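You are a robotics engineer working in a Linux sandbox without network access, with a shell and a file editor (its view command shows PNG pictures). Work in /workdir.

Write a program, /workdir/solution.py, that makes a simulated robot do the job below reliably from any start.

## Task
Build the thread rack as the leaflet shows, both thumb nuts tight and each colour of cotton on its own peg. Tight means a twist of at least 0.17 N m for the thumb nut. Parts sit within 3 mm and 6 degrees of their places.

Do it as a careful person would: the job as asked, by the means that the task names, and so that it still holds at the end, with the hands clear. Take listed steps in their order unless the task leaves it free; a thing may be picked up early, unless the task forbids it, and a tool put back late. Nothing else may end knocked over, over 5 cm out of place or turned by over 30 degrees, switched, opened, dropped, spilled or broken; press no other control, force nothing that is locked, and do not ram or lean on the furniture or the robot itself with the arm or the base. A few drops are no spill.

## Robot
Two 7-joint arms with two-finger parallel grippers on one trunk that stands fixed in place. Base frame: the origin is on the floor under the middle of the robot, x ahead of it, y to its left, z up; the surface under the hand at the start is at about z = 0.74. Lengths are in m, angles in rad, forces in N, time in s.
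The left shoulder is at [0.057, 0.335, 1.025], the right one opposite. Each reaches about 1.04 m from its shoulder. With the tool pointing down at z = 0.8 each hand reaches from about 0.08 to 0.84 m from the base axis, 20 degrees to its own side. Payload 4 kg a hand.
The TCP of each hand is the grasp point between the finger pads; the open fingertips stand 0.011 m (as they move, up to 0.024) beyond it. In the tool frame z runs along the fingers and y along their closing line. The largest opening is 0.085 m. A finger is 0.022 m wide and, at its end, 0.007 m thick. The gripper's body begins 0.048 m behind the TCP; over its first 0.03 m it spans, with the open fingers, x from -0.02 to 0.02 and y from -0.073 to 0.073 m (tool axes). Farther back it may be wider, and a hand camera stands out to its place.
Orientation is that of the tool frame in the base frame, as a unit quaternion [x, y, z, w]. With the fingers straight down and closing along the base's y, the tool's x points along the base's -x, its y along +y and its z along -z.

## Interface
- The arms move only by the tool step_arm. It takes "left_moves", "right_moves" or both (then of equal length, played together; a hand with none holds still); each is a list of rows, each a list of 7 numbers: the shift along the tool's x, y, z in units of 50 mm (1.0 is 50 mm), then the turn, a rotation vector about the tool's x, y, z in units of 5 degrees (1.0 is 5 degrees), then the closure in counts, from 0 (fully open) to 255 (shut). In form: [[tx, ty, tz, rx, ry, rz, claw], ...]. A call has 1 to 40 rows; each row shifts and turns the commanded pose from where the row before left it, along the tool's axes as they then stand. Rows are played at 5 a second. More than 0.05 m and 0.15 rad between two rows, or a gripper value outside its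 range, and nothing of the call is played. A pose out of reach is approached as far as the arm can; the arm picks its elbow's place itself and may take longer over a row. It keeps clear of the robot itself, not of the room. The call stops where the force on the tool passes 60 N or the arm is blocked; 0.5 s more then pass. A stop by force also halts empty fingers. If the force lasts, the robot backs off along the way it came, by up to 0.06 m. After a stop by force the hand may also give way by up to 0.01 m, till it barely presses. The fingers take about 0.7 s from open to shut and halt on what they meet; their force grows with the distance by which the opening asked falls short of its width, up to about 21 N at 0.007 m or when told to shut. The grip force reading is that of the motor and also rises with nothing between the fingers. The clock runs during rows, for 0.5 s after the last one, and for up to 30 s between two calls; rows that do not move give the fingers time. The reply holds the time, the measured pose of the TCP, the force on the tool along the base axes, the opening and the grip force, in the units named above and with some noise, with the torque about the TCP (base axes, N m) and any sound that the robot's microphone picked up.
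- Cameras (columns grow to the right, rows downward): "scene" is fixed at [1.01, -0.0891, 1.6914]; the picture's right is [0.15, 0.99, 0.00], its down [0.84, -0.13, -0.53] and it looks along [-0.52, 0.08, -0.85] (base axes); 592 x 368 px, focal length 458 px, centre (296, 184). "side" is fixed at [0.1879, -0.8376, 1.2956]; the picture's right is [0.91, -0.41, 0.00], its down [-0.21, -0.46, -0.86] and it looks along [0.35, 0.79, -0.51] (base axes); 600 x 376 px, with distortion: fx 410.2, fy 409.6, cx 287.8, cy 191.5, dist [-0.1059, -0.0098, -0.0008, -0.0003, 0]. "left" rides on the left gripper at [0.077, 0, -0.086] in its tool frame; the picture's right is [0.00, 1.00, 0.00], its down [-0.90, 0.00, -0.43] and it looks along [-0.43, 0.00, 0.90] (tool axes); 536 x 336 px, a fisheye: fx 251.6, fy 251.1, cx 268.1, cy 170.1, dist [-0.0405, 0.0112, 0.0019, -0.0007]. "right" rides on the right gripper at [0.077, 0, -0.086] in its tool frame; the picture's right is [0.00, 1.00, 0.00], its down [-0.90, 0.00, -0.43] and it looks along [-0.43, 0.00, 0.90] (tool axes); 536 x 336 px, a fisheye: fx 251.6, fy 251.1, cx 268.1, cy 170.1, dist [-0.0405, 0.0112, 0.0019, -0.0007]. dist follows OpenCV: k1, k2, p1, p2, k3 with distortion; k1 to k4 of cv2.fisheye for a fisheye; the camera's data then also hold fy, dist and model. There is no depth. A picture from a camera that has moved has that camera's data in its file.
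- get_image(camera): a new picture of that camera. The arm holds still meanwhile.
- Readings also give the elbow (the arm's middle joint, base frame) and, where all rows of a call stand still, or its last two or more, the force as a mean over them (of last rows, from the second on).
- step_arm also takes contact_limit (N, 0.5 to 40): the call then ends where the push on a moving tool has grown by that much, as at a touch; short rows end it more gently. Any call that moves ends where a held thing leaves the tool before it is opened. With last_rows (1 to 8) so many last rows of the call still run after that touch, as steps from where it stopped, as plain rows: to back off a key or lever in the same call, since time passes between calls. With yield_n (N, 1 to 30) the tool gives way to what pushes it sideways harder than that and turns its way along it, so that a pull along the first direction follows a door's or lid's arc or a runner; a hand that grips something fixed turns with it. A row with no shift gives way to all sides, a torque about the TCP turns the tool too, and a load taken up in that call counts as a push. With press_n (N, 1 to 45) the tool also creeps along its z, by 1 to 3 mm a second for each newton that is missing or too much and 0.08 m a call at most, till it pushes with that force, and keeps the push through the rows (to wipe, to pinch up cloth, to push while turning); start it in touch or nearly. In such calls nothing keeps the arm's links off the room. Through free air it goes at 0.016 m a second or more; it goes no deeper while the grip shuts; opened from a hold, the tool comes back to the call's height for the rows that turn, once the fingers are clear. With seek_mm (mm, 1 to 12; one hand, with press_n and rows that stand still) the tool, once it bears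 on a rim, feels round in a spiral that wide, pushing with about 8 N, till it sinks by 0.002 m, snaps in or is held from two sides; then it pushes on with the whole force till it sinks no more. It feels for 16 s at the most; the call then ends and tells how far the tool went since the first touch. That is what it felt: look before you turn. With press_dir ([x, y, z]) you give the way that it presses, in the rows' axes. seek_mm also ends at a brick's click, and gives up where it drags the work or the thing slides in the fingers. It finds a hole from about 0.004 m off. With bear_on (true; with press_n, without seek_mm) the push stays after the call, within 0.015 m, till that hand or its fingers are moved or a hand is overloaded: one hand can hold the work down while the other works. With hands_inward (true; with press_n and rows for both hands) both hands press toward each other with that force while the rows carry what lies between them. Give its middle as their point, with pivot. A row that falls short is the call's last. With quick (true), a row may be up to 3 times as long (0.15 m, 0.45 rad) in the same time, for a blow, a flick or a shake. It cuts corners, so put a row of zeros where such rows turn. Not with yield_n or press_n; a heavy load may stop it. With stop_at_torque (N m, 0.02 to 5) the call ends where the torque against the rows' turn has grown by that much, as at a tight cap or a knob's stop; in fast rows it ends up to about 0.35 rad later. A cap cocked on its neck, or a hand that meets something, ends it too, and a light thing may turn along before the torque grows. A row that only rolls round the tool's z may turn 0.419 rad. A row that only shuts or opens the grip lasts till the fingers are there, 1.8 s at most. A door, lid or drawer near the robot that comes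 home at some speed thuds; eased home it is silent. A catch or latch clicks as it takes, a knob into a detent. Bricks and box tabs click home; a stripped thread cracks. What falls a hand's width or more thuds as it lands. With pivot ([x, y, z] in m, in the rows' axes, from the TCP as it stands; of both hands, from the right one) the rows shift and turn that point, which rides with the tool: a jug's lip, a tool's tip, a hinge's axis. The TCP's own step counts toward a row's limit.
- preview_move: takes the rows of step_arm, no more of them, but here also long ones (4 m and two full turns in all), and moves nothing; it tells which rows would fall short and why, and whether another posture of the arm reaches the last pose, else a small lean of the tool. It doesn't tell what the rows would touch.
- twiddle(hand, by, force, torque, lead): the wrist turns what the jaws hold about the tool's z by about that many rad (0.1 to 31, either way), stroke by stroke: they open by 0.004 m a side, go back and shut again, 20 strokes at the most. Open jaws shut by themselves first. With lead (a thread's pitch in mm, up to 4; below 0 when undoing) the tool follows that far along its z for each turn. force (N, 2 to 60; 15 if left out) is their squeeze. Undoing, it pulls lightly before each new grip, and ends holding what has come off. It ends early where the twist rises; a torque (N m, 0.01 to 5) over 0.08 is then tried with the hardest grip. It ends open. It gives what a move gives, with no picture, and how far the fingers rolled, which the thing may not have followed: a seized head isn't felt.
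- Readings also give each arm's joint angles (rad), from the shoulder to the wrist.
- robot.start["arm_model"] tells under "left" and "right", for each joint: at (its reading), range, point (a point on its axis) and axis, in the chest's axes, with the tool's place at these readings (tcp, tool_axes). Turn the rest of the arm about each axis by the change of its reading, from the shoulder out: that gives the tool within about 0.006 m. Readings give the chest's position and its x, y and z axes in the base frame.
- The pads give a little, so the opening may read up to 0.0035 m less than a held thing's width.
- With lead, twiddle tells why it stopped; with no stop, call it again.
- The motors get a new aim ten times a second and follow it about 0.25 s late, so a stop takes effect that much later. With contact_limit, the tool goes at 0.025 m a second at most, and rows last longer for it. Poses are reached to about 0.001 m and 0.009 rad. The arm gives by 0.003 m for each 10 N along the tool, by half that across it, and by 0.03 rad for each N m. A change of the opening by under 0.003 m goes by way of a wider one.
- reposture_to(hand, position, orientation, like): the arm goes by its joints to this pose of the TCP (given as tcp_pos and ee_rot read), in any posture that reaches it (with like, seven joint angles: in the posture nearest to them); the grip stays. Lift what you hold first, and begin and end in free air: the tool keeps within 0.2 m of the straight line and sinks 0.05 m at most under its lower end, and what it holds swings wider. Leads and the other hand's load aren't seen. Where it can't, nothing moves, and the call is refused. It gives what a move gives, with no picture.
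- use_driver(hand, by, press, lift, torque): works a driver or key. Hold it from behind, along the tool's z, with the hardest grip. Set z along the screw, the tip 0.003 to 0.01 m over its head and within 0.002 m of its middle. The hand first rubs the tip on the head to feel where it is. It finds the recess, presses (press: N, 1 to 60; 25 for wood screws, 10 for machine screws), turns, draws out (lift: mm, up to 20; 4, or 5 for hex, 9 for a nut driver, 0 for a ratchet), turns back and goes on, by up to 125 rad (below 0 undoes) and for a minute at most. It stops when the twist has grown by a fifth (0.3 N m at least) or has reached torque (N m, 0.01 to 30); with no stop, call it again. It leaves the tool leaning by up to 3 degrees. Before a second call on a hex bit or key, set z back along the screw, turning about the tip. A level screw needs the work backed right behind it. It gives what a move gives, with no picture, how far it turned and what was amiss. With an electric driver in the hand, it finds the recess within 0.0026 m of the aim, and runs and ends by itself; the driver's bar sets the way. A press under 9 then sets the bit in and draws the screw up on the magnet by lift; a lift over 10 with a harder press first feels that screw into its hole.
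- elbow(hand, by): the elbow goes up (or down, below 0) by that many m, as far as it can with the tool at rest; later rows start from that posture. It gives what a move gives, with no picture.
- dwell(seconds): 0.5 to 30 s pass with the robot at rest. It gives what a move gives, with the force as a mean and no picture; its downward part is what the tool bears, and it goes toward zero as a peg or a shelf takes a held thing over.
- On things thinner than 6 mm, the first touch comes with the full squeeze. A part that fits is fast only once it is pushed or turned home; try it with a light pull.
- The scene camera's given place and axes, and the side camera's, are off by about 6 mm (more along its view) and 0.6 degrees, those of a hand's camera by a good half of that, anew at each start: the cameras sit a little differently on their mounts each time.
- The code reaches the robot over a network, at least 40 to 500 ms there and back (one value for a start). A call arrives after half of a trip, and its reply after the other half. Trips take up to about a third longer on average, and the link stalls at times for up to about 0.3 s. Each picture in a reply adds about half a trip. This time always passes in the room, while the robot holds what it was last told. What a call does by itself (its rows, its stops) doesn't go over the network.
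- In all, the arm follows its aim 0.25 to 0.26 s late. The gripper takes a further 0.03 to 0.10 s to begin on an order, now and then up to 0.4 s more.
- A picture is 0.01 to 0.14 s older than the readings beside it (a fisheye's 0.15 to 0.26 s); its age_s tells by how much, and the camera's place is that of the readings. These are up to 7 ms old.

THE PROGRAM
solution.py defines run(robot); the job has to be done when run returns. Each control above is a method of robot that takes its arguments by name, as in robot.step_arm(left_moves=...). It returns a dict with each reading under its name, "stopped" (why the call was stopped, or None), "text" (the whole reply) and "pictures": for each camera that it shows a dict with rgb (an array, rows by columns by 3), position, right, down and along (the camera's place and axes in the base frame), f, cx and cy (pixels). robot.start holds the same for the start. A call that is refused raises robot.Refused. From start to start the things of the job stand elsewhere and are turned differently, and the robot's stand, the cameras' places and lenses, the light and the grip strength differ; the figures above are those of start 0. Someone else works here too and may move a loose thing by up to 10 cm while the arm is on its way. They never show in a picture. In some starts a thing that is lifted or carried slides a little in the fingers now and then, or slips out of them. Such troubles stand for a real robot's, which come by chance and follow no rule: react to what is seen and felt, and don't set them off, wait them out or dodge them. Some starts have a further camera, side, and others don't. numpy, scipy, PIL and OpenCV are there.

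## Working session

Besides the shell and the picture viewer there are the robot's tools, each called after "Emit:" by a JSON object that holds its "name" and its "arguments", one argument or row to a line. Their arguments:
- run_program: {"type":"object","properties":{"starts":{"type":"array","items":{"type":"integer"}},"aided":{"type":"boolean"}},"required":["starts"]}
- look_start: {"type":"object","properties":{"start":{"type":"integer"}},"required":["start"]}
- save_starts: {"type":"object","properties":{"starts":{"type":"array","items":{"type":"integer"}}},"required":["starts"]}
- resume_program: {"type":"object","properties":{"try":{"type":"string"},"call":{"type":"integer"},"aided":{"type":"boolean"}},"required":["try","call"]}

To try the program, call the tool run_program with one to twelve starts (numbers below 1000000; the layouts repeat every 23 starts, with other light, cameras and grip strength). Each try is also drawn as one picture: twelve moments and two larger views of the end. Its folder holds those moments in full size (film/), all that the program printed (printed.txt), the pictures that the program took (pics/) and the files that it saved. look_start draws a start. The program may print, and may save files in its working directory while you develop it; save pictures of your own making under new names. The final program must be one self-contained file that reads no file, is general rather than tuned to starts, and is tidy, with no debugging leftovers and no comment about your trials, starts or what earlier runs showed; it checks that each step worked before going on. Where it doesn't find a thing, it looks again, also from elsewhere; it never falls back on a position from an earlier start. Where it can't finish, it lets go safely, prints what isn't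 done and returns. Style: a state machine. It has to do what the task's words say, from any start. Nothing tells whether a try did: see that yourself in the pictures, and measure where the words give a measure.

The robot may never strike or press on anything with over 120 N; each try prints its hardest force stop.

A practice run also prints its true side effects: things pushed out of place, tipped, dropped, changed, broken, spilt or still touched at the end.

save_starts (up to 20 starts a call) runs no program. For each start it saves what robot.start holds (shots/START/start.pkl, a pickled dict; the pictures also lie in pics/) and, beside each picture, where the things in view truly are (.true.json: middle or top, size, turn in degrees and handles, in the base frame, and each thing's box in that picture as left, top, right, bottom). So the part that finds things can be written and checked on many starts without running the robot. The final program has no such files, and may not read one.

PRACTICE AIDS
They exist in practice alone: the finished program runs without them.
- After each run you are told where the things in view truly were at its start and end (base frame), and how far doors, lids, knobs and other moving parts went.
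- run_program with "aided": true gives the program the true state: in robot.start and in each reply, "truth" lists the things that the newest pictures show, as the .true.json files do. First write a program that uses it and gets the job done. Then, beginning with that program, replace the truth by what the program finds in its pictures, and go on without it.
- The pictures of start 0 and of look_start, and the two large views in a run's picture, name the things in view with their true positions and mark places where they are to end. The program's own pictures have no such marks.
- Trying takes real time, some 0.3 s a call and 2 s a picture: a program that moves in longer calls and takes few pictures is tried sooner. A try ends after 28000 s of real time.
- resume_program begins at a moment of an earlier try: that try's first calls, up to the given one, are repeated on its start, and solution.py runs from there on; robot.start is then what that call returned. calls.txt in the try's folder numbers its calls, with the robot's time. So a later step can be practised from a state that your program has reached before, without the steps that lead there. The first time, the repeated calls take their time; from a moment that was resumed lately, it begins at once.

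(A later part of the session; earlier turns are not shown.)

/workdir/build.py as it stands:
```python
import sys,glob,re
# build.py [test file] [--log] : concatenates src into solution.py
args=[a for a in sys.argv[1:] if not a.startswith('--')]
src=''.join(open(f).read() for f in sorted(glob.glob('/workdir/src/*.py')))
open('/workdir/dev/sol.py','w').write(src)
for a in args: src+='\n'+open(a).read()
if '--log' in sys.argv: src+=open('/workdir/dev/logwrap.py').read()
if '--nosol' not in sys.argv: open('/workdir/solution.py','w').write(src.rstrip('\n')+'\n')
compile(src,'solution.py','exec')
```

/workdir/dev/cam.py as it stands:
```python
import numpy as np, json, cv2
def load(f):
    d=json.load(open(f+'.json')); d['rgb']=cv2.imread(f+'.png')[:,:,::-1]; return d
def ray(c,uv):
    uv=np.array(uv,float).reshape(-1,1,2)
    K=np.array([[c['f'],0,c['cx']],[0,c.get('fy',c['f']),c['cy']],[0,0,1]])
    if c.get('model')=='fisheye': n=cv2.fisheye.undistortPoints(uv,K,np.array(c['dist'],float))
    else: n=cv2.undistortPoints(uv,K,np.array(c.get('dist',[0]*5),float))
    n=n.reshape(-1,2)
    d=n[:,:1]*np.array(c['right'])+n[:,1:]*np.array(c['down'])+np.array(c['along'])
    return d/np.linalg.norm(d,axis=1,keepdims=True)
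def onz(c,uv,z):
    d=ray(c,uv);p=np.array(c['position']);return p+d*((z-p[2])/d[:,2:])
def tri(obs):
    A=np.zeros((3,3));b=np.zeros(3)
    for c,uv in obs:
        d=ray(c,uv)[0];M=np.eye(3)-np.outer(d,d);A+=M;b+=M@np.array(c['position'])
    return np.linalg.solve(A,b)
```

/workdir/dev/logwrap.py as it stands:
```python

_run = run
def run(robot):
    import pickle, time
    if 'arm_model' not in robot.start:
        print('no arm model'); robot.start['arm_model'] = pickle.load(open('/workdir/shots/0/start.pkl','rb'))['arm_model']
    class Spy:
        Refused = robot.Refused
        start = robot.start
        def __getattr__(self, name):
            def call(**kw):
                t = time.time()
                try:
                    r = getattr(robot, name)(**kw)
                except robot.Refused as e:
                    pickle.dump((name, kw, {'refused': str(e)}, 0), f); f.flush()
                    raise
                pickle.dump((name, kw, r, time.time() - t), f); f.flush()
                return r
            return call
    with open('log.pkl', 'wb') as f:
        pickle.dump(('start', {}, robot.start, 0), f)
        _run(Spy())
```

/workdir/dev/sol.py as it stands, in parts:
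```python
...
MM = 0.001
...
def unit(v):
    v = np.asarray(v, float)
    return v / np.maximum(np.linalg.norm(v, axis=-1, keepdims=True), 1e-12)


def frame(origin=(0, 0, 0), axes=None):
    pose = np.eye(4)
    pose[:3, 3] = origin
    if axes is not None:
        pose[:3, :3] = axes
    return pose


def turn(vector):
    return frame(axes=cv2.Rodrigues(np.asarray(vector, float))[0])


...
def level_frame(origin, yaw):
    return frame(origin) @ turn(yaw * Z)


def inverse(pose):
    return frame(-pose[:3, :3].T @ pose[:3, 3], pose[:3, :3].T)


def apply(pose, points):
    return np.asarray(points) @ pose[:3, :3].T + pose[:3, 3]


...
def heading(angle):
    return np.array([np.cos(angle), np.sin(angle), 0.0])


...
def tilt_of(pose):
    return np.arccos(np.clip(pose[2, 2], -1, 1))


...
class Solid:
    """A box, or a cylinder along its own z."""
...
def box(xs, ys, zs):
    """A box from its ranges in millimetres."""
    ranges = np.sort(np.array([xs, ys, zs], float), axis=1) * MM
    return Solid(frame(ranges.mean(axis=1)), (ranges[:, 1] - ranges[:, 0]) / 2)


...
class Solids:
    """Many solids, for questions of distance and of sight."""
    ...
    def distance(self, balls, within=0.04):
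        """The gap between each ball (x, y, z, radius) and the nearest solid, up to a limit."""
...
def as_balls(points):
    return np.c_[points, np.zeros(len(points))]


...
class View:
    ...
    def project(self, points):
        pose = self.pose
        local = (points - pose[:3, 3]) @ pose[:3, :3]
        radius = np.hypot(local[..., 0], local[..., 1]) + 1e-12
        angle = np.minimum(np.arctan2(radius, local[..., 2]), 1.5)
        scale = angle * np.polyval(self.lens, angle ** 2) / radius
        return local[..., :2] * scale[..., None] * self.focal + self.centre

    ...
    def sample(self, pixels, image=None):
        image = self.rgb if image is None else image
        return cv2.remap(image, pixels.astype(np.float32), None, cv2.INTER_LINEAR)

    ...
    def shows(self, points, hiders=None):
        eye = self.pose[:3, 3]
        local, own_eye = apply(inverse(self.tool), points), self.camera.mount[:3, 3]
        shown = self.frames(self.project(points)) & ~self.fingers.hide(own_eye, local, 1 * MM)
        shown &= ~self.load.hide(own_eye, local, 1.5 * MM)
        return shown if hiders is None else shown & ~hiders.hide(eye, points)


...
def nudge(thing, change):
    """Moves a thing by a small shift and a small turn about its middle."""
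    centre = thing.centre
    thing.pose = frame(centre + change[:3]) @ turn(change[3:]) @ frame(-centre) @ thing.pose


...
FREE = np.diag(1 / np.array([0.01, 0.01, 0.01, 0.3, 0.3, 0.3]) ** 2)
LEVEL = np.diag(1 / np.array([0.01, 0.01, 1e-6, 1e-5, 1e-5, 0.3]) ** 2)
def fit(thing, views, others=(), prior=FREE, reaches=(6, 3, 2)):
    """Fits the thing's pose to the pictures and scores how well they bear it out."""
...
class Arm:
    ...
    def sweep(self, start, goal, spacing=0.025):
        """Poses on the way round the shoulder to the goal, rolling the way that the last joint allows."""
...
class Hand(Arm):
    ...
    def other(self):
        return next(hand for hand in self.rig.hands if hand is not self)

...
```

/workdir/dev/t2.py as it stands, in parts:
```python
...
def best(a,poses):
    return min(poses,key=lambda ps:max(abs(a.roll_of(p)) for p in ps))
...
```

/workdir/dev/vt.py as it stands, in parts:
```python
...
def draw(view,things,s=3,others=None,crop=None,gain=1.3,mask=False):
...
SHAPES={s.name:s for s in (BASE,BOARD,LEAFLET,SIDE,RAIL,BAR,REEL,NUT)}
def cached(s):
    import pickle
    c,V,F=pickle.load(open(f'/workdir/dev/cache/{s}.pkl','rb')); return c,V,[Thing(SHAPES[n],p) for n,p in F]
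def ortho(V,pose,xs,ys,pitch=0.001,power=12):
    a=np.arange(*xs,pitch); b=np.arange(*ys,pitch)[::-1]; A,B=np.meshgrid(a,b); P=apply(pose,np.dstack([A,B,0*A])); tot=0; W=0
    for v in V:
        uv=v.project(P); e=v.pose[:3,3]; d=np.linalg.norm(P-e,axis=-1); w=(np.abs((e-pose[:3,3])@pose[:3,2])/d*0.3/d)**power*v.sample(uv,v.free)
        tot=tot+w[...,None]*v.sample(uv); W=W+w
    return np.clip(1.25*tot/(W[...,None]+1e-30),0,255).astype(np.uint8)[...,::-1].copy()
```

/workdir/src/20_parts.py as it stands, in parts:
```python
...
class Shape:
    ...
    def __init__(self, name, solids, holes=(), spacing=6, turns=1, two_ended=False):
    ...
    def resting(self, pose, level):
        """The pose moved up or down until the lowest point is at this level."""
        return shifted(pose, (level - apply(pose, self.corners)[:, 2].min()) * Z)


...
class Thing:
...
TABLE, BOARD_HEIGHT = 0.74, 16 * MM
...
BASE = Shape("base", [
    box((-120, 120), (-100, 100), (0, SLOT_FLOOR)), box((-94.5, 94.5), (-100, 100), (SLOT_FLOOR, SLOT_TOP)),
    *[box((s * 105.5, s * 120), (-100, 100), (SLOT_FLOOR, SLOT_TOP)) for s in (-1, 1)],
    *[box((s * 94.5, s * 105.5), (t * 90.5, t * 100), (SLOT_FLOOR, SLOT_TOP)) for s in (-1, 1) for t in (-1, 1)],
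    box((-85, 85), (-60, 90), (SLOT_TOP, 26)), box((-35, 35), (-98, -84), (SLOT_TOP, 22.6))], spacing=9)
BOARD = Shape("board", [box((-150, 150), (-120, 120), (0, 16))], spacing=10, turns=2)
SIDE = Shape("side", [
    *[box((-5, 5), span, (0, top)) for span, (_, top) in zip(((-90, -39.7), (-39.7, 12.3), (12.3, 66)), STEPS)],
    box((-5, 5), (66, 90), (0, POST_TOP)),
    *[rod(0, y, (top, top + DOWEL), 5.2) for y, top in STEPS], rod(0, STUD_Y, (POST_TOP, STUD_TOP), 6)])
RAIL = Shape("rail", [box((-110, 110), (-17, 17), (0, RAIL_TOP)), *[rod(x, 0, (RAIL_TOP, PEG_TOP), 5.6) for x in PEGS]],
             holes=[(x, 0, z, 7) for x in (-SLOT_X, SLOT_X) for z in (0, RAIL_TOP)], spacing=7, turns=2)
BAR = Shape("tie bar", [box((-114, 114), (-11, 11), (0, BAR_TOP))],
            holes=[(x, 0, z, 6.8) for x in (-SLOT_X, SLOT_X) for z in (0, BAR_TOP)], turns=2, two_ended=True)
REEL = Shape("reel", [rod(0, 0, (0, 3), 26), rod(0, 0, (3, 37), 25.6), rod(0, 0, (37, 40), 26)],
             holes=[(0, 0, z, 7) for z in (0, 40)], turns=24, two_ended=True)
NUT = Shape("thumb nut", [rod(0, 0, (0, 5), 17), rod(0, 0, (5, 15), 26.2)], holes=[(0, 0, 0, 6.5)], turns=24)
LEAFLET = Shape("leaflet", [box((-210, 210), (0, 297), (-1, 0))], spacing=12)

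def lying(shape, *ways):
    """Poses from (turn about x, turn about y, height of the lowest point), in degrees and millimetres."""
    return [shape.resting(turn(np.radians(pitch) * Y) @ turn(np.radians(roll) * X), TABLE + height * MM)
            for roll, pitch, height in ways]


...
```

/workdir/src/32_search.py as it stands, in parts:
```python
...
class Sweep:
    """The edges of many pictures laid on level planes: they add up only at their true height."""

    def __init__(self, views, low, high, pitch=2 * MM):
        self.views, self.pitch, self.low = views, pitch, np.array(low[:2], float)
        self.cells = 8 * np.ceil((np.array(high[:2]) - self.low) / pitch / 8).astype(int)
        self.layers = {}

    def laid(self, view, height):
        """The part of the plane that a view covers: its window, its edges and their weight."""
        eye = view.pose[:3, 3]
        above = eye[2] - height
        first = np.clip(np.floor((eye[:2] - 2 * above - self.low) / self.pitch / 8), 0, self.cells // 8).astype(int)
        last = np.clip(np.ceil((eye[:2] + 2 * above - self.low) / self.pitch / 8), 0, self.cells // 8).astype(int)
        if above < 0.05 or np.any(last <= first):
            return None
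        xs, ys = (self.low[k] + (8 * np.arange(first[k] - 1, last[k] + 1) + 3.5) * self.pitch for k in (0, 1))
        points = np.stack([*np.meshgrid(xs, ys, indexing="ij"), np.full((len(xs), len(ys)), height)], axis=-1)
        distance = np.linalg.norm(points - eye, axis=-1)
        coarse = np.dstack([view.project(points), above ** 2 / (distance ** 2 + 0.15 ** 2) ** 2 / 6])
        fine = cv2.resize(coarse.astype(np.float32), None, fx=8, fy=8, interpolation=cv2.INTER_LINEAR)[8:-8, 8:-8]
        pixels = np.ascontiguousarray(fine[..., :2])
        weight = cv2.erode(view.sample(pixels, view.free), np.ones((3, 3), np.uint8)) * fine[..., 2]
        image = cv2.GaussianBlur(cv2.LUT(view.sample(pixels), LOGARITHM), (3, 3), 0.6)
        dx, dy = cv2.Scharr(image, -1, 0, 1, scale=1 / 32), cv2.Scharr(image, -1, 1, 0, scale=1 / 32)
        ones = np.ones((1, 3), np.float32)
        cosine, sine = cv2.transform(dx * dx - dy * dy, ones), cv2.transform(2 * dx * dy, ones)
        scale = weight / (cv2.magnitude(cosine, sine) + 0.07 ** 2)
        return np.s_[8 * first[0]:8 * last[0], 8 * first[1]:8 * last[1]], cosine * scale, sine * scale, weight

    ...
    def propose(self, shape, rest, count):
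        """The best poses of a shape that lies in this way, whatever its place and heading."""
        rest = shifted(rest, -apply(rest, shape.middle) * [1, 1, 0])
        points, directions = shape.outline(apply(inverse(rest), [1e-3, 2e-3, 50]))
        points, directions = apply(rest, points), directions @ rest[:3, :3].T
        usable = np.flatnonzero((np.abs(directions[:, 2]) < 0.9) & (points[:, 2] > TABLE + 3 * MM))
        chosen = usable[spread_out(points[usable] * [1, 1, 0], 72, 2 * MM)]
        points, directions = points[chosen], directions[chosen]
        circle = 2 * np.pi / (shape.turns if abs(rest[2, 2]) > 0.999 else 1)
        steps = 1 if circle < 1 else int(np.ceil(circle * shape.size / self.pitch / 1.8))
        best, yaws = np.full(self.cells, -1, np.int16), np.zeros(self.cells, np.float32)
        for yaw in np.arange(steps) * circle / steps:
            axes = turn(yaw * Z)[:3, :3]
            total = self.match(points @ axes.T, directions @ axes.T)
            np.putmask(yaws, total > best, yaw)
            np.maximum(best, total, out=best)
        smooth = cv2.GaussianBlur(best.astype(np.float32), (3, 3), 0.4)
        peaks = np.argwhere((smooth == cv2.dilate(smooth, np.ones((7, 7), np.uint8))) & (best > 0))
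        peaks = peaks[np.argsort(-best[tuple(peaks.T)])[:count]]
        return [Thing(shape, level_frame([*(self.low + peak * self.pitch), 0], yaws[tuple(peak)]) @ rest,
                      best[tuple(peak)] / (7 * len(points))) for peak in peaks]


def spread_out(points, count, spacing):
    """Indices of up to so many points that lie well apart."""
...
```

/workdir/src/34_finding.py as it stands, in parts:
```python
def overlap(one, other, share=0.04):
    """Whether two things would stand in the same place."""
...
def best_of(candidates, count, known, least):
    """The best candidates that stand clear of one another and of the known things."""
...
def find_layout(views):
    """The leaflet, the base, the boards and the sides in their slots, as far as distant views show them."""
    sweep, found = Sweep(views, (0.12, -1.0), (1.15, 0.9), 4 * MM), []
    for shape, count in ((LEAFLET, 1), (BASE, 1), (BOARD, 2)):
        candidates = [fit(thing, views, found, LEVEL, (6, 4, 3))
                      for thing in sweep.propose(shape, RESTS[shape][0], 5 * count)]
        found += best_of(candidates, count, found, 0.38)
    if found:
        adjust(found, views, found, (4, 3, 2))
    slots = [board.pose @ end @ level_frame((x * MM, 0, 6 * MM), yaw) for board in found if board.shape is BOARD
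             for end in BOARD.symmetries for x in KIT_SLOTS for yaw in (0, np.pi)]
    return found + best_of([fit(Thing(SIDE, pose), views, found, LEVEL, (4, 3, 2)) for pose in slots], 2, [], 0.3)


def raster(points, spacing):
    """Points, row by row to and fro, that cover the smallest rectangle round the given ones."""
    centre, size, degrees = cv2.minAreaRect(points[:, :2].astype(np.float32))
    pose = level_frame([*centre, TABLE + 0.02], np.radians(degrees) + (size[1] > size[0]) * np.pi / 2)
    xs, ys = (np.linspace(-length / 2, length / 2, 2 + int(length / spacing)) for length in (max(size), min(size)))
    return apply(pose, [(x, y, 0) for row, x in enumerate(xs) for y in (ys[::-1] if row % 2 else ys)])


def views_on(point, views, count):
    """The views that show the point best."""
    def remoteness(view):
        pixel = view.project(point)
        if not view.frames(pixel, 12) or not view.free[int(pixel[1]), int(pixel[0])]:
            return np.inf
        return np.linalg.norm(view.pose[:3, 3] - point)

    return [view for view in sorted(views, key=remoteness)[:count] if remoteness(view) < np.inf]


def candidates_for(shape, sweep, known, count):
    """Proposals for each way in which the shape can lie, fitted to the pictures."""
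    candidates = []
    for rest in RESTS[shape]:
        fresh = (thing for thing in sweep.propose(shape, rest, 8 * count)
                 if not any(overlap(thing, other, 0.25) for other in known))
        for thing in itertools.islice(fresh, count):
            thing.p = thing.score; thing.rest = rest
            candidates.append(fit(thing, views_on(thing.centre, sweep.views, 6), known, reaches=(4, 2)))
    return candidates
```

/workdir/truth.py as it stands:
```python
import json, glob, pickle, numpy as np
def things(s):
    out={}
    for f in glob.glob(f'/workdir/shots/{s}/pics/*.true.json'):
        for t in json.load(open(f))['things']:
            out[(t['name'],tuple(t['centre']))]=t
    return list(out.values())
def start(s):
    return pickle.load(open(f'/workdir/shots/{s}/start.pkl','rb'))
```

```bash
cd /workdir && python3 - <<'EOF'
s=open('src/32_search.py').read()
s=s.replace('''    def __init__(self, views, low, high, pitch=2 * MM):
        self.views, self.pitch, self.low = views, pitch, np.array(low[:2], float)
        self.cells = 8 * np.ceil((np.array(high[:2]) - self.low) / pitch / 8).astype(int)
        self.layers = {}
''','''    def __init__(self, views, area, pitch=2 * MM):
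        self.views, self.pitch, self.layers = views, pitch, {}
        self.cells = 8 * np.ceil(area.half[:2] / pitch / 4).astype(int)
        self.origin = area.pose @ frame([*(-self.cells * pitch / 2), -area.pose[2, 3]])
''')
s=s.replace("        eye = view.pose[:3, 3]\n        above","        eye = apply(inverse(self.origin), view.pose[:3, 3])\n        above")
s=s.replace("(eye[:2] - 2 * above - self.low)","(eye[:2] - 2 * above)").replace("(eye[:2] + 2 * above - self.low)","(eye[:2] + 2 * above)")
s=s.replace("(self.low[k] + (8 * np.arange(first[k] - 1, last[k] + 1) + 3.5) * self.pitch for k in (0, 1))","((8 * np.arange(first[k] - 1, last[k] + 1) + 3.5) * self.pitch for k in (0, 1))")
s=s.replace("np.dstack([view.project(points), above","np.dstack([view.project(apply(self.origin, points)), above")
s=s.replace('''        return [Thing(shape, level_frame([*(self.low + peak * self.pitch), 0], yaws[tuple(peak)]) @ rest,
                      best[tuple(peak)] / (7 * len(points))) for peak in peaks]''','''        return [Thing(shape, self.origin @ level_frame([*(peak * self.pitch), 0], yaws[tuple(peak)]) @ rest)
                for peak in peaks]''')
old=s[s.index("        usable = np.flatnonzero"):s.index("        points, directions = points[chosen]")]
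new='''        usable = (np.abs(directions[:, 2]) < 0.9) & (points[:, 2] > TABLE + 3 * MM)
        lengthwise = np.abs(directions[:, 0]) > 0.7
        groups = [np.flatnonzero(usable & kind) for kind in (lengthwise, ~lengthwise)]
        chosen = np.concatenate([np.resize(group[spread_out(points[group] * [1, 1, 0], 36, MM)], 36)
                                 for group in groups if len(group)])
'''
s=s.replace(old,new)
open('src/32_search.py','w').write(s)

s=open('src/20_parts.py').read()
old=s[s.index("def lying(shape"):]
new='''def lying(shape, ways, heights):
    """Poses from turns about x and y (degrees) and heights of the lowest point (millimetres)."""
    return [shape.resting(turn(np.radians(pitch) * Y) @ turn(np.radians(roll) * X), TABLE + height * MM)
            for roll, pitch in ways for height in heights]


UPRIGHT, ON_EDGE, UPSIDE_DOWN = [(0, 0)], [(90, 0)], [(180, 0)]
LEVELS = (0, 16, 26)
RESTS = {
    BASE: lying(BASE, UPRIGHT, [0]),
    BOARD: lying(BOARD, UPRIGHT, [0]),
    LEAFLET: lying(LEAFLET, [(60, 0)], [4]),
    SIDE: lying(SIDE, UPRIGHT, (6, 12, *LEVELS)) + lying(SIDE, [(0, 90), (0, -90)], (*LEVELS, 8)),
    RAIL: lying(RAIL, UPRIGHT, (16, 0)) + lying(RAIL, [(0, 6), (27, 0), (14, 0), (12, 5), (-12, 5), (42, 0)], [0])
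    + lying(RAIL, UPRIGHT, [26]) + lying(RAIL, [(90, 0), (135, 0)], LEVELS),
    BAR: lying(BAR, UPRIGHT, (16, 0, 26)) + lying(BAR, [(0, 7), (30, 0), (0, 3), (90, 0)], (0, 16)),
    REEL: lying(REEL, UPRIGHT + ON_EDGE, LEVELS) + lying(REEL, [(55, 0), (72, 0), (30, 0)], (0, 16)),
    NUT: lying(NUT, UPRIGHT + UPSIDE_DOWN, LEVELS) + lying(NUT, [(135, 0), (45, 0), (90, 0)], (0, 16)),
}
STABLE = {SIDE: [(0, 0), (0, 90), (0, -90)], RAIL: [(0, 0), (90, 0), (-90, 0)], BAR: UPRIGHT + UPSIDE_DOWN}
'''
new=new[:new.index("STABLE")]
s=s.replace(old,new)
open('src/20_parts.py','w').write(s)

s=open('src/34_finding.py').read()
s=s.replace("Sweep(views, (0.12, -1.0), (1.15, 0.9), 4 * MM)","Sweep(views, box((120, 1150), (-1000, 1000), (0, 1)), 4 * MM)")
old=s[s.index("def raster"):s.index("def views_on")]
new='''def area_round(points, margin):
    """The smallest level rectangle round the points, widened by the margin, with its x the long way."""
    centre, size, degrees = cv2.minAreaRect(np.array(points, np.float32)[:, :2])
    pose = level_frame([*centre, TABLE + 0.02], np.radians(degrees) + (size[1] > size[0]) * np.pi / 2)
    return Solid(pose, np.array([max(size) / 2 + margin, min(size) / 2 + margin, 0.1]))


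def raster(area, spacing):
    """Points that cover the area, row by row to and fro."""
    xs, ys = (np.linspace(-half, half, 2 + int(2 * half / spacing)) for half in area.half[:2])
    return apply(area.pose, [(x, y, 0) for row, x in enumerate(xs) for y in (ys[::-1] if row % 2 else ys)])


'''
s=s.replace(old,new)
old=s[s.index("def candidates_for"):]
new='''def underside(thing, others):
    """The thing's gap to whatever is nearest, the table included; below 0 where it cuts into something."""
    points = apply(thing.pose, np.vstack([thing.shape.corners, thing.shape.edges[:, :3]]))
    near = Solids([solid for other in others if other is not thing for solid in other.solids])
    return min(points[:, 2].min() - TABLE, near.distance(as_balls(points)).min())


def settle(thing, views, others):
    """Sets the thing squarely on the table, a board or the base, if the pictures bear that out as well."""
    up = thing.pose[2, :3]
    square = np.round(up) if thing.shape.turns < 24 or abs(up[2]) > 0.5 else unit(up * [1, 1, 0])
    if up @ square < np.cos(0.12) or np.linalg.norm(square) > 1.01:
        return thing
    level = Thing(thing.shape, thing.pose)
    nudge(level, np.r_[0, 0, 0, np.cross(thing.pose[:3, :3] @ square, Z)])
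    heights = TABLE + np.array([*LEVELS, 6] if thing.shape is SIDE else LEVELS) * MM
    lowest = apply(level.pose, thing.shape.corners)[:, 2].min()
    height = heights[np.argmin(np.abs(heights - lowest))]
    if abs(height - lowest) < 2.5 * MM:
        level.pose = thing.shape.resting(level.pose, height)
        fit(level, views, [other for other in others if other is not thing], LEVEL, (2, 2))
        if level.score > thing.score - 0.04:
            thing.pose, thing.score = level.pose, level.score
    return thing


def find(shape, count, sweep, known):
    """Up to so many things of this shape; the likelier ways of lying are tried first."""
    candidates, sure = [], []
    for rest in RESTS[shape]:
        fresh = (thing for thing in sweep.propose(shape, rest, 30 + 5 * count)
                 if not any(overlap(thing, other, 0.25) for other in known + sure))
        for thing in itertools.islice(fresh, 4 + count - len(sure)):
            views = views_on(thing.centre, sweep.views, 6)
            if fit(thing, views, known, reaches=(4, 2)).score > 0.3:
                settle(fit(thing, views, known, reaches=(3, 2)), views, known)
                if abs(underside(thing, known)) < 3.5 * MM:
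                    candidates.append(thing)
        sure = best_of(candidates, count, known, 0.56)
        if len(sure) == count:
            break
    return best_of(candidates, count + EXTRA, known, 0.3)
EXTRA=0
'''
s=s.replace(old,new)
open('src/34_finding.py','w').write(s)
EOF
python3 build.py --nosol; cd dev; cat > q12.py <<'EOF'
from vt import *
import pickle
sol.EXTRA=2
for s in map(int,sys.argv[1:]):
    c,V,F=cached(s); tt=true_things(s)
    P=np.vstack([apply(t.pose,t.shape.corners) for t in F if t.shape in (BASE,BOARD)])
    sw=Sweep(V[10:],area_round(P,.11)); known=list(F); print('start',s,sw.cells)
    for sh,n in ((RAIL,3),(BAR,1),(REEL,12),(NUT,2)):
        t0=time.time(); B=find(sh,n,sw,known)
        def err(t):
            d=[np.linalg.norm(np.array(x['centre'])-t.centre) for x in tt if sh.name in x['name']]
            return '%.0f'%(1000*min(d)) if d else '%d,%d'%tuple(t.centre[:2]*1000)
        print(sh.name,'%.1fs'%(time.time()-t0),' '.join('%.2f(t%.0f:%s)'%(t.score,np.degrees(tilt_of(t.pose)),err(t)) for t in B[9 if n==12 else 0:]))
        known+=B[:n]
    pickle.dump([(t.shape.name,t.pose) for t in known],open(f'cache/{s}_all.pkl','wb'))
EOF
python3 q12.py 1 4 5 7 > o1.txt & python3 q12.py 8 19 22 > o2.txt; wait; cat o1.txt o2.txt
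```

```text
Traceback (most recent call last):
  File "/workdir/dev/q12.py", line 7, in <module>
    sw=Sweep(V[10:],area_round(P,.11)); known=list(F); print('start',s,sw.cells)
                    ~~~~~~~~~~^^^^^^^
  File "/workdir/dev/sol.py", line 726, in area_round
    centre, size, degrees = cv2.minAreaRect(np.array(points, np.float32)[:, :2])
                            ~~~~~~~~~~~~~~~^^^^^^^^^^^^^^^^^^^^^^^^^^^^^^^^^^^^^
cv2.error: OpenCV(4.12.0) /io/opencv/modules/imgproc/src/convhull.cpp:143: error: (-215:Assertion failed) total >= 0 && (depth == CV_32F || depth == CV_32S) in function 'convexHull'

Traceback (most recent call last):
  File "/workdir/dev/q12.py", line 7, in <module>
    sw=Sweep(V[10:],area_round(P,.11)); known=list(F); print('start',s,sw.cells)
                    ~~~~~~~~~~^^^^^^^
  File "/workdir/dev/sol.py", line 726, in area_round
    centre, size, degrees = cv2.minAreaRect(np.array(points, np.float32)[:, :2])
                            ~~~~~~~~~~~~~~~^^^^^^^^^^^^^^^^^^^^^^^^^^^^^^^^^^^^^
cv2.error: OpenCV(4.12.0) /io/opencv/modules/imgproc/src/convhull.cpp:143: error: (-215:Assertion failed) total >= 0 && (depth == CV_32F || depth == CV_32S) in function 'convexHull'
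```

```bash
cd /workdir && sed -i 's/cv2.minAreaRect(np.array(points, np.float32)\[:, :2\])/cv2.minAreaRect(np.asarray(points)[:, :2].astype(np.float32, order="C"))/' src/34_finding.py && python3 build.py --nosol; cd dev; python3 q12.py 1 4 5 7 > o1.txt & python3 q12.py 8 19 22 > o2.txt; wait; cat o1.txt o2.txt
```

```text
start 1 [520 288]
rail 2.0s 0.67(t6:625,-169) 0.64(t0:875,-193) 0.62(t0:835,-302)
tie bar 1.2s 0.80(t0:1)
reel 10.8s 0.65(t0:0) 0.59(t0:0) 0.54(t90:1) 0.40(t23:126) 0.39(t67:82)
thumb nut 3.4s 0.54(t0:256,195) 0.52(t0:480,86) 0.49(t119:874,137)
start 4 [520 264]
rail 1.6s 0.71(t0:745,-364) 0.69(t0:906,-249) 0.69(t0:861,-356)
tie bar 0.8s 0.77(t0:0)
reel 8.8s 0.59(t0:1) 0.59(t0:0) 0.54(t0:1) 0.45(t31:117)
thumb nut 2.7s 0.72(t61:947,71) 0.53(t2:793,78) 0.46(t14:538,-15) 0.43(t159:825,170)
start 5 [528 280]
rail 2.9s 0.71(t0:860,-148) 0.70(t0:558,-8) 0.70(t0:898,-96)
tie bar 1.8s 0.66(t0:0)
reel 4.4s 0.60(t0:0) 0.60(t90:1) 0.58(t0:0)
thumb nut 0.9s 0.63(t177:570,472) 0.57(t1:520,328) 0.39(t39:812,361)
start 7 [536 280]
rail 2.7s 0.74(t0:248,-483) 0.74(t0:267,-756) 0.73(t0:359,-845)
tie bar 0.9s 0.80(t0:0)
reel 2.7s 0.64(t0:0) 0.63(t0:0) 0.60(t0:0) 0.43(t29:151) 0.36(t16:308)
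thumb nut 0.7s 0.60(t0:461,-46) 0.57(t0:600,-111)
start 8 [536 272]
rail 1.8s 0.74(t0:277,-794) 0.72(t0:365,-738) 0.71(t0:430,-738)
tie bar 0.8s 0.71(t0:0)
reel 8.4s 0.59(t90:1) 0.58(t0:0) 0.56(t57:249) 0.56(t0:1) 0.40(t8:196)
thumb nut 0.6s 0.62(t3:363,-126) 0.59(t4:561,-326)
start 19 [544 272]
rail 1.7s 0.74(t0:458,-752) 0.71(t0:397,-790) 0.68(t18:273,-608)
tie bar 0.9s 0.82(t0:1)
reel 8.5s 0.65(t56:1) 0.65(t0:0) 0.62(t90:1) 0.46(t64:207) 0.37(t0:85)
thumb nut 0.5s 0.63(t1:304,-39) 0.62(t5:609,-426) 0.48(t11:681,-527)
start 22 [528 272]
rail 1.6s 0.75(t0:853,-240) 0.73(t0:895,-190) 0.61(t29:779,-324)
tie bar 1.0s 0.81(t0:1)
reel 9.8s 0.57(t0:0) 0.57(t0:0) 0.54(t56:1) 0.30(t33:192)
thumb nut 3.0s 0.64(t4:437,218) 0.50(t0:792,136) 0.46(t153:853,224) 0.44(t14:991,73)
```

```bash
cd /workdir && cat > src/36_colours.py <<'EOF'


# ---------------------------------------------------------------- colours

def surface_colours(thing, views, others, points, normals):
    """For each view that faces enough of these surface points (own axes), their median colour, as logarithms."""
    points, normals = apply(thing.pose, points), normals @ thing.pose[:3, :3].T
    hiders = Solids([solid for other in others if other is not thing
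                     and np.linalg.norm(other.centre - thing.centre) < other.shape.size + 0.2 for solid in other.solids])
    colours = np.full((len(views), 3), np.nan)
    for index, view in enumerate(views):
        facing = np.sum(unit(view.pose[:3, 3] - points) * normals, axis=1) > 0.25
        shown = points[facing][view.shows(points[facing], hiders)] if facing.any() else []
        if len(shown) >= 4:
            colours[index] = np.median(np.log(view.sample(view.project(shown)[None])[0] + 8.0), axis=0)
    return colours


AROUND = np.array([heading(angle) for angle in np.arange(16) * np.pi / 8])


def cotton(reel, views, others):
    points = np.vstack([12.8 * MM * AROUND + height * MM * Z for height in (13, 20, 27)])
    return surface_colours(reel, views, others, points, np.vstack([AROUND] * 3))


def flange(reel, views, others):
    points = np.vstack([8.5 * MM * AROUND + height * MM * Z for height in (0, 40)])
    return surface_colours(reel, views, others, points, np.repeat([-Z, Z], 16, axis=0))


def brass(nut, views, others):
    points = np.vstack([7 * MM * AROUND + 15 * MM * Z, 10.5 * MM * AROUND + 5 * MM * Z, 13 * MM * AROUND + 10 * MM * Z])
    return surface_colours(nut, views, others, points, np.vstack([np.repeat([Z, -Z], 16, axis=0), AROUND]))
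EOF
python3 build.py --nosol; cd dev; cat >> vt.py <<'EOF'
def cached_all(s):
    import pickle
    c,V,_=cached(s); K=[Thing(SHAPES[n],p) for n,p in pickle.load(open(f'/workdir/dev/cache/{s}_all.pkl','rb'))]; tt=true_things(s)
    for t in K:
        if t.shape is REEL:
            x=min(tt,key=lambda x:np.linalg.norm(np.array(x['centre'])-t.centre)); t.colour=x['name'].split()[0] if np.linalg.norm(np.array(x['centre'])-t.centre)<.01 else 'none'
    return c,V,K
EOF
cat > q13.py <<'EOF'
from vt import *
import warnings; warnings.simplefilter('ignore')
from collections import defaultdict
D=defaultdict(list); np.set_printoptions(precision=2)
def f(x): return '%5.2f %5.2f %5.2f'%(x.mean(),x[0]-x[1],x[2]-x[1])
for s in (1,4,5,7,8,19,22):
    c,V,K=cached_all(s); R=[t for t in K if t.shape is REEL]
    W={}
    for k in c.values():
        vs=[v for v in V if v.camera is k]; W[k]=np.nanmedian(np.vstack([flange(t,vs,K) for t in R]),axis=0)
    print(s,[f(w) for w in W.values()])
    for t in K:
        if t.shape in (REEL,NUT):
            vs=views_on(t.centre,V,14); w=np.array([W[v.camera] for v in vs])
            a=(cotton if t.shape is REEL else brass)(t,vs,K)-w; D[t.colour or 'nut'].append(f(np.nanmedian(a,axis=0))+('L' if abs(t.pose[2,2])<.9 else ' '))
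            if t.shape is REEL: D['top'+('none' if t.colour=='none' else '')].append(np.nanmedian(flange(t,vs,K)-w,axis=0))
for k,v in D.items():
    if k[:3]!='top': print('%-7s'%k,'|'.join(v))
T=np.array(D['top']); print('top',[f(np.percentile(T-0*T.mean(1,keepdims=True),p,axis=0)) for p in (0,50,100)],(T-T.mean(1,keepdims=True)).std(0),D['topnone'])
EOF
python3 q13.py
```

```text
1 [' 4.84  0.19 -0.29', ' 4.80  0.22 -0.33']
4 [' 5.05  0.18 -0.33', ' 4.99  0.21 -0.37']
5 [' 4.66  0.23 -0.30', ' 4.78  0.24 -0.30']
7 [' 5.07  0.19 -0.25', ' 4.85  0.20 -0.32']
8 [' 5.08  0.11 -0.21', ' 4.72  0.16 -0.29']
19 [' 5.10  0.16 -0.28', ' 5.18  0.21 -0.30']
22 [' 4.90  0.16 -0.29', ' 4.94  0.22 -0.32']
black   -1.64 -0.12  0.24 |-1.58 -0.09  0.21 |-1.53 -0.14  0.28 |-1.52 -0.13  0.23 |-1.39 -0.12  0.27 |-1.41 -0.14  0.28 |-1.53 -0.06  0.24 
brown   -1.25  0.17  0.02 |-1.16  0.22  0.01 |-1.27  0.18 -0.01 |-1.19  0.13  0.02 |-1.35  0.25 -0.12 |-1.17  0.18 -0.02 |-1.21  0.16 -0.02 
teal    -0.78 -1.19  0.29 |-0.90 -1.05  0.28 |-0.88 -0.97  0.27 |-0.90 -1.19  0.29 |-0.76 -1.26  0.32 |-0.84 -0.99  0.29 |-0.90 -0.95  0.30 
purple  -0.87  0.33  0.99 |-0.96  0.26  0.87 |-0.97  0.25  0.91 |-0.97  0.28  0.89 |-1.07  0.25  0.79 |-0.99  0.34  0.91 |-0.57  0.30  0.99L
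red     -1.22  0.81  0.28 |-1.12  0.99  0.33 |-1.03  0.87  0.33 |-1.13  0.91  0.26 |-1.13  0.85  0.21 |-0.93  0.94  0.35L|-1.28  0.93  0.17 
blue    -0.93 -0.47  0.87 |-1.07 -0.47  0.86 |-0.84 -0.56  0.91 |-1.19 -0.38  0.74 |-1.01 -0.54  0.87 |-0.98 -0.43  0.82 |-1.08 -0.33  0.77 
pink    -0.59  0.34  0.49 |-0.62  0.39  0.46 |-0.33  0.33  0.50 |-0.49  0.38  0.47 |-0.44  0.37  0.42 |-0.40  0.30  0.45 |-0.50  0.37  0.43 
yellow  -0.61  0.03 -1.04 |-0.92  0.07 -1.06 |-0.54 -0.04 -1.01 |-0.73  0.01 -1.05 |-0.74  0.03 -0.94 |-0.76 -0.03 -0.93 |-0.97  0.10 -0.98 
orange  -0.89  0.46 -0.48 |-0.74  0.47 -0.46 |-0.80  0.43 -0.51 |-0.89  0.48 -0.50 |-0.41  0.45 -0.53L|-0.94  0.55 -0.62 |-1.09  0.55 -0.55 
grey    -0.74 -0.08  0.26 |-0.64 -0.16  0.28 |-0.69 -0.12  0.25 |-0.72 -0.17  0.26 |-0.74 -0.18  0.33 |-0.20 -0.18  0.31L|-0.66 -0.18  0.29 
white   -0.07 -0.13  0.25 |-0.07 -0.15  0.23 |-0.15 -0.16  0.25 |-0.22 -0.15  0.25 |-0.27 -0.10  0.22 |-0.31 -0.14  0.25 
green   -0.63 -0.83 -0.41L|-1.34 -0.58 -0.47 |-0.61 -0.82 -0.43L|-1.08 -0.76 -0.41 |-1.12 -0.67 -0.50 |-0.91 -0.78 -0.39 |-1.11 -0.71 -0.38 
nut     -0.49  0.05 -0.47 |-0.42  0.06 -0.56 |  nan   nan   nanL|-0.40  0.09 -0.49 |-0.55  0.08 -0.48 |-0.49  0.06 -0.50 |-0.65  0.08 -0.51 |-0.59  0.08 -0.53 |-0.49  0.07 -0.47 |-0.36  0.10 -0.54 |-0.63  0.05 -0.40 |-0.37  0.07 -0.51 |-0.56  0.02 -0.35 |-0.46  0.09 -0.50 
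none      nan   nan   nanL
top ['-1.06  0.07 -0.09', '-0.01 -0.00 -0.01', ' 0.14  0.00 -0.01'] [0.02 0.01 0.02] [array([nan, nan, nan])]
```

```bash
cd /workdir/dev; cat > q14.py <<'EOF'
from vt import *
ims=[]
for s,p in ((4,(.538,-.015,.752)),(5,(.570,.472,.748)),(5,(.520,.328,.764))):
    c,V,K=cached_all(s)
    for v in views_on(np.array(p),V,7): ims.append(draw(v,[],6,crop=(p,22),gain=1.2))
a=np.vstack([np.hstack(ims[i:i+7]) for i in (0,7,14)])
L=[]
for s in (1,4,5,7,8,19,22):
    c,V,K=cached_all(s); l=[t for t in K if t.shape is LEAFLET][0]; fit(l,V,[],FREE,(3,2))
    im=ortho(V,l.pose,(0.04,.17),(0,.11),0.0005,40)[:220,:260]; L.append(cv2.resize(im,(264,224)))
cv2.imwrite('../v/a.png',np.vstack([a,np.hstack(L)]))
EOF
python3 q14.py
```

```text
(no output)
```

View /workdir/v/a.png

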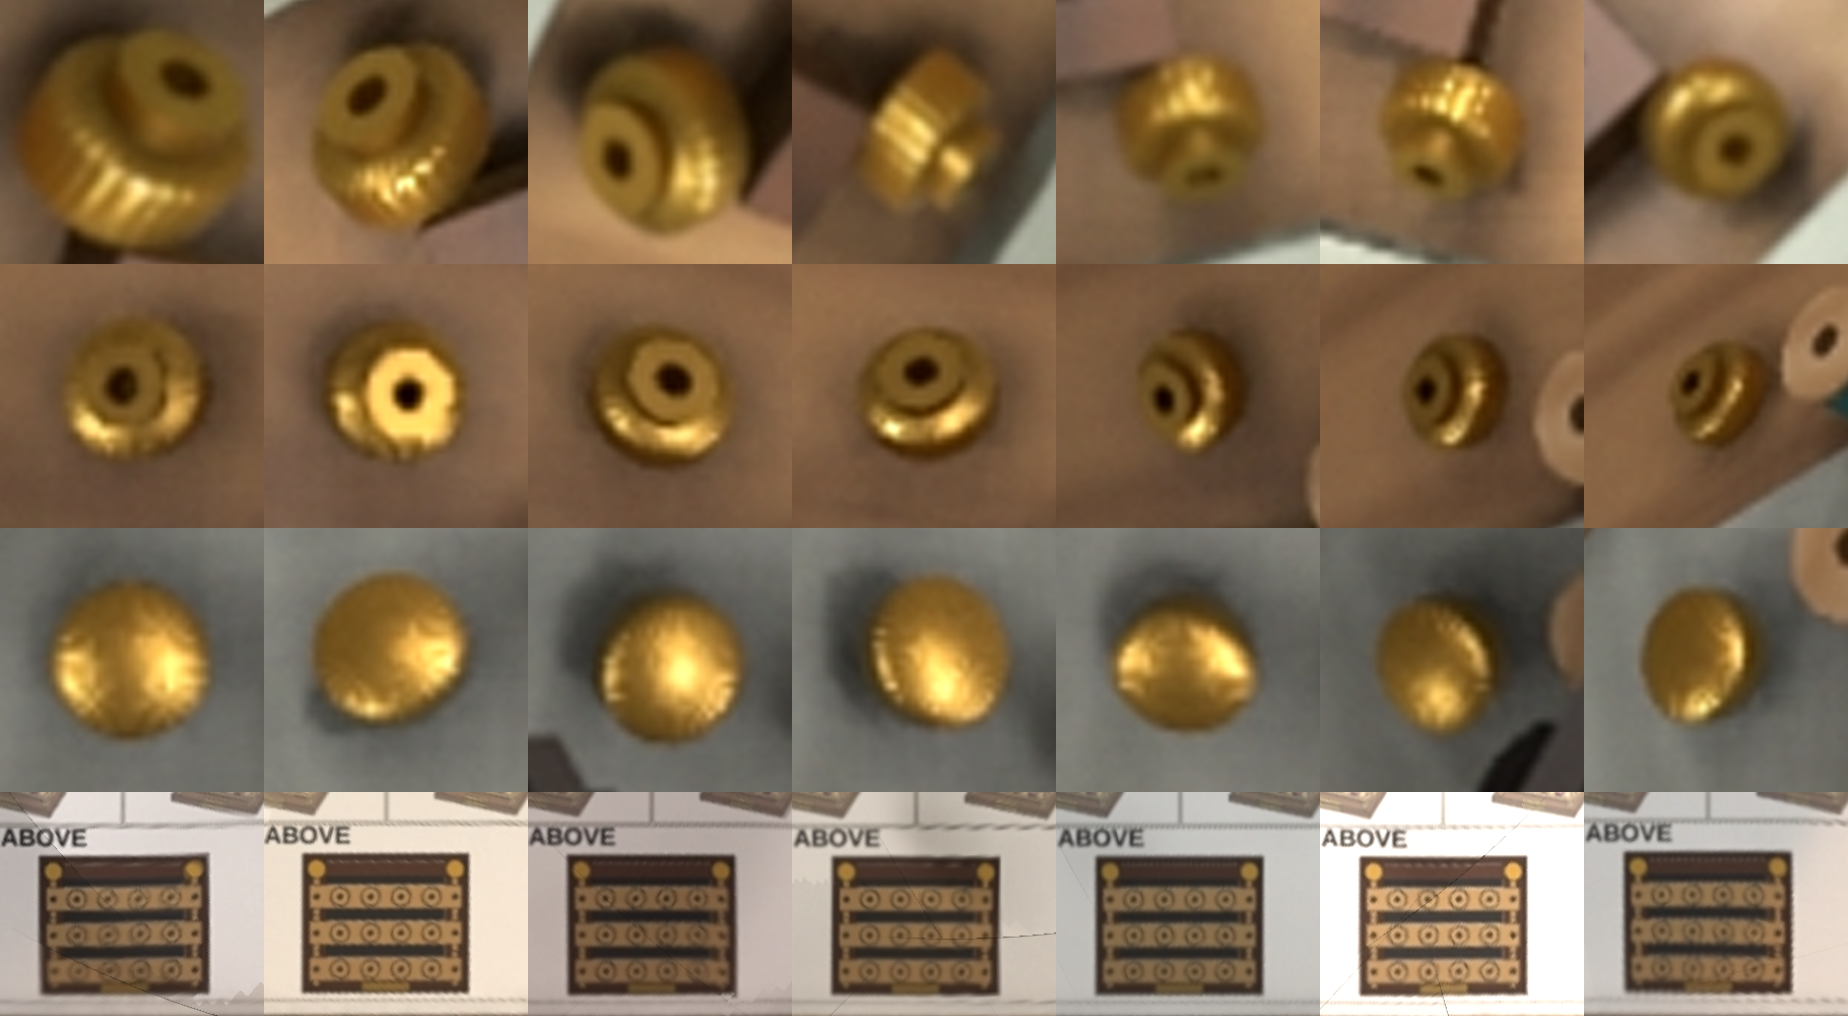

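```bash
cd /workdir/dev; cat > q14.py <<'EOF'
from vt import *
L=[]
for s in (1,4,5,7,8,19,22):
    c,V,K=cached_all(s); l=[t for t in K if t.shape is LEAFLET][0]; fit(l,V,[],FREE,(3,2))
    L.append(ortho(V,l.pose,(-.15,-.05),(0.005,.09),0.00038,40)[:220,:260])
    if s==4: big=ortho(V,l.pose,(-.21,.21),(0.085,.27),0.00038,40)
a=np.hstack(L); b=np.zeros((big.shape[0],a.shape[1],3),np.uint8); b[:,:big.shape[1]]=big
cv2.imwrite('../v/a.png',np.vstack([a,b]))
EOF
python3 q14.py
```

```text
(no output)
```

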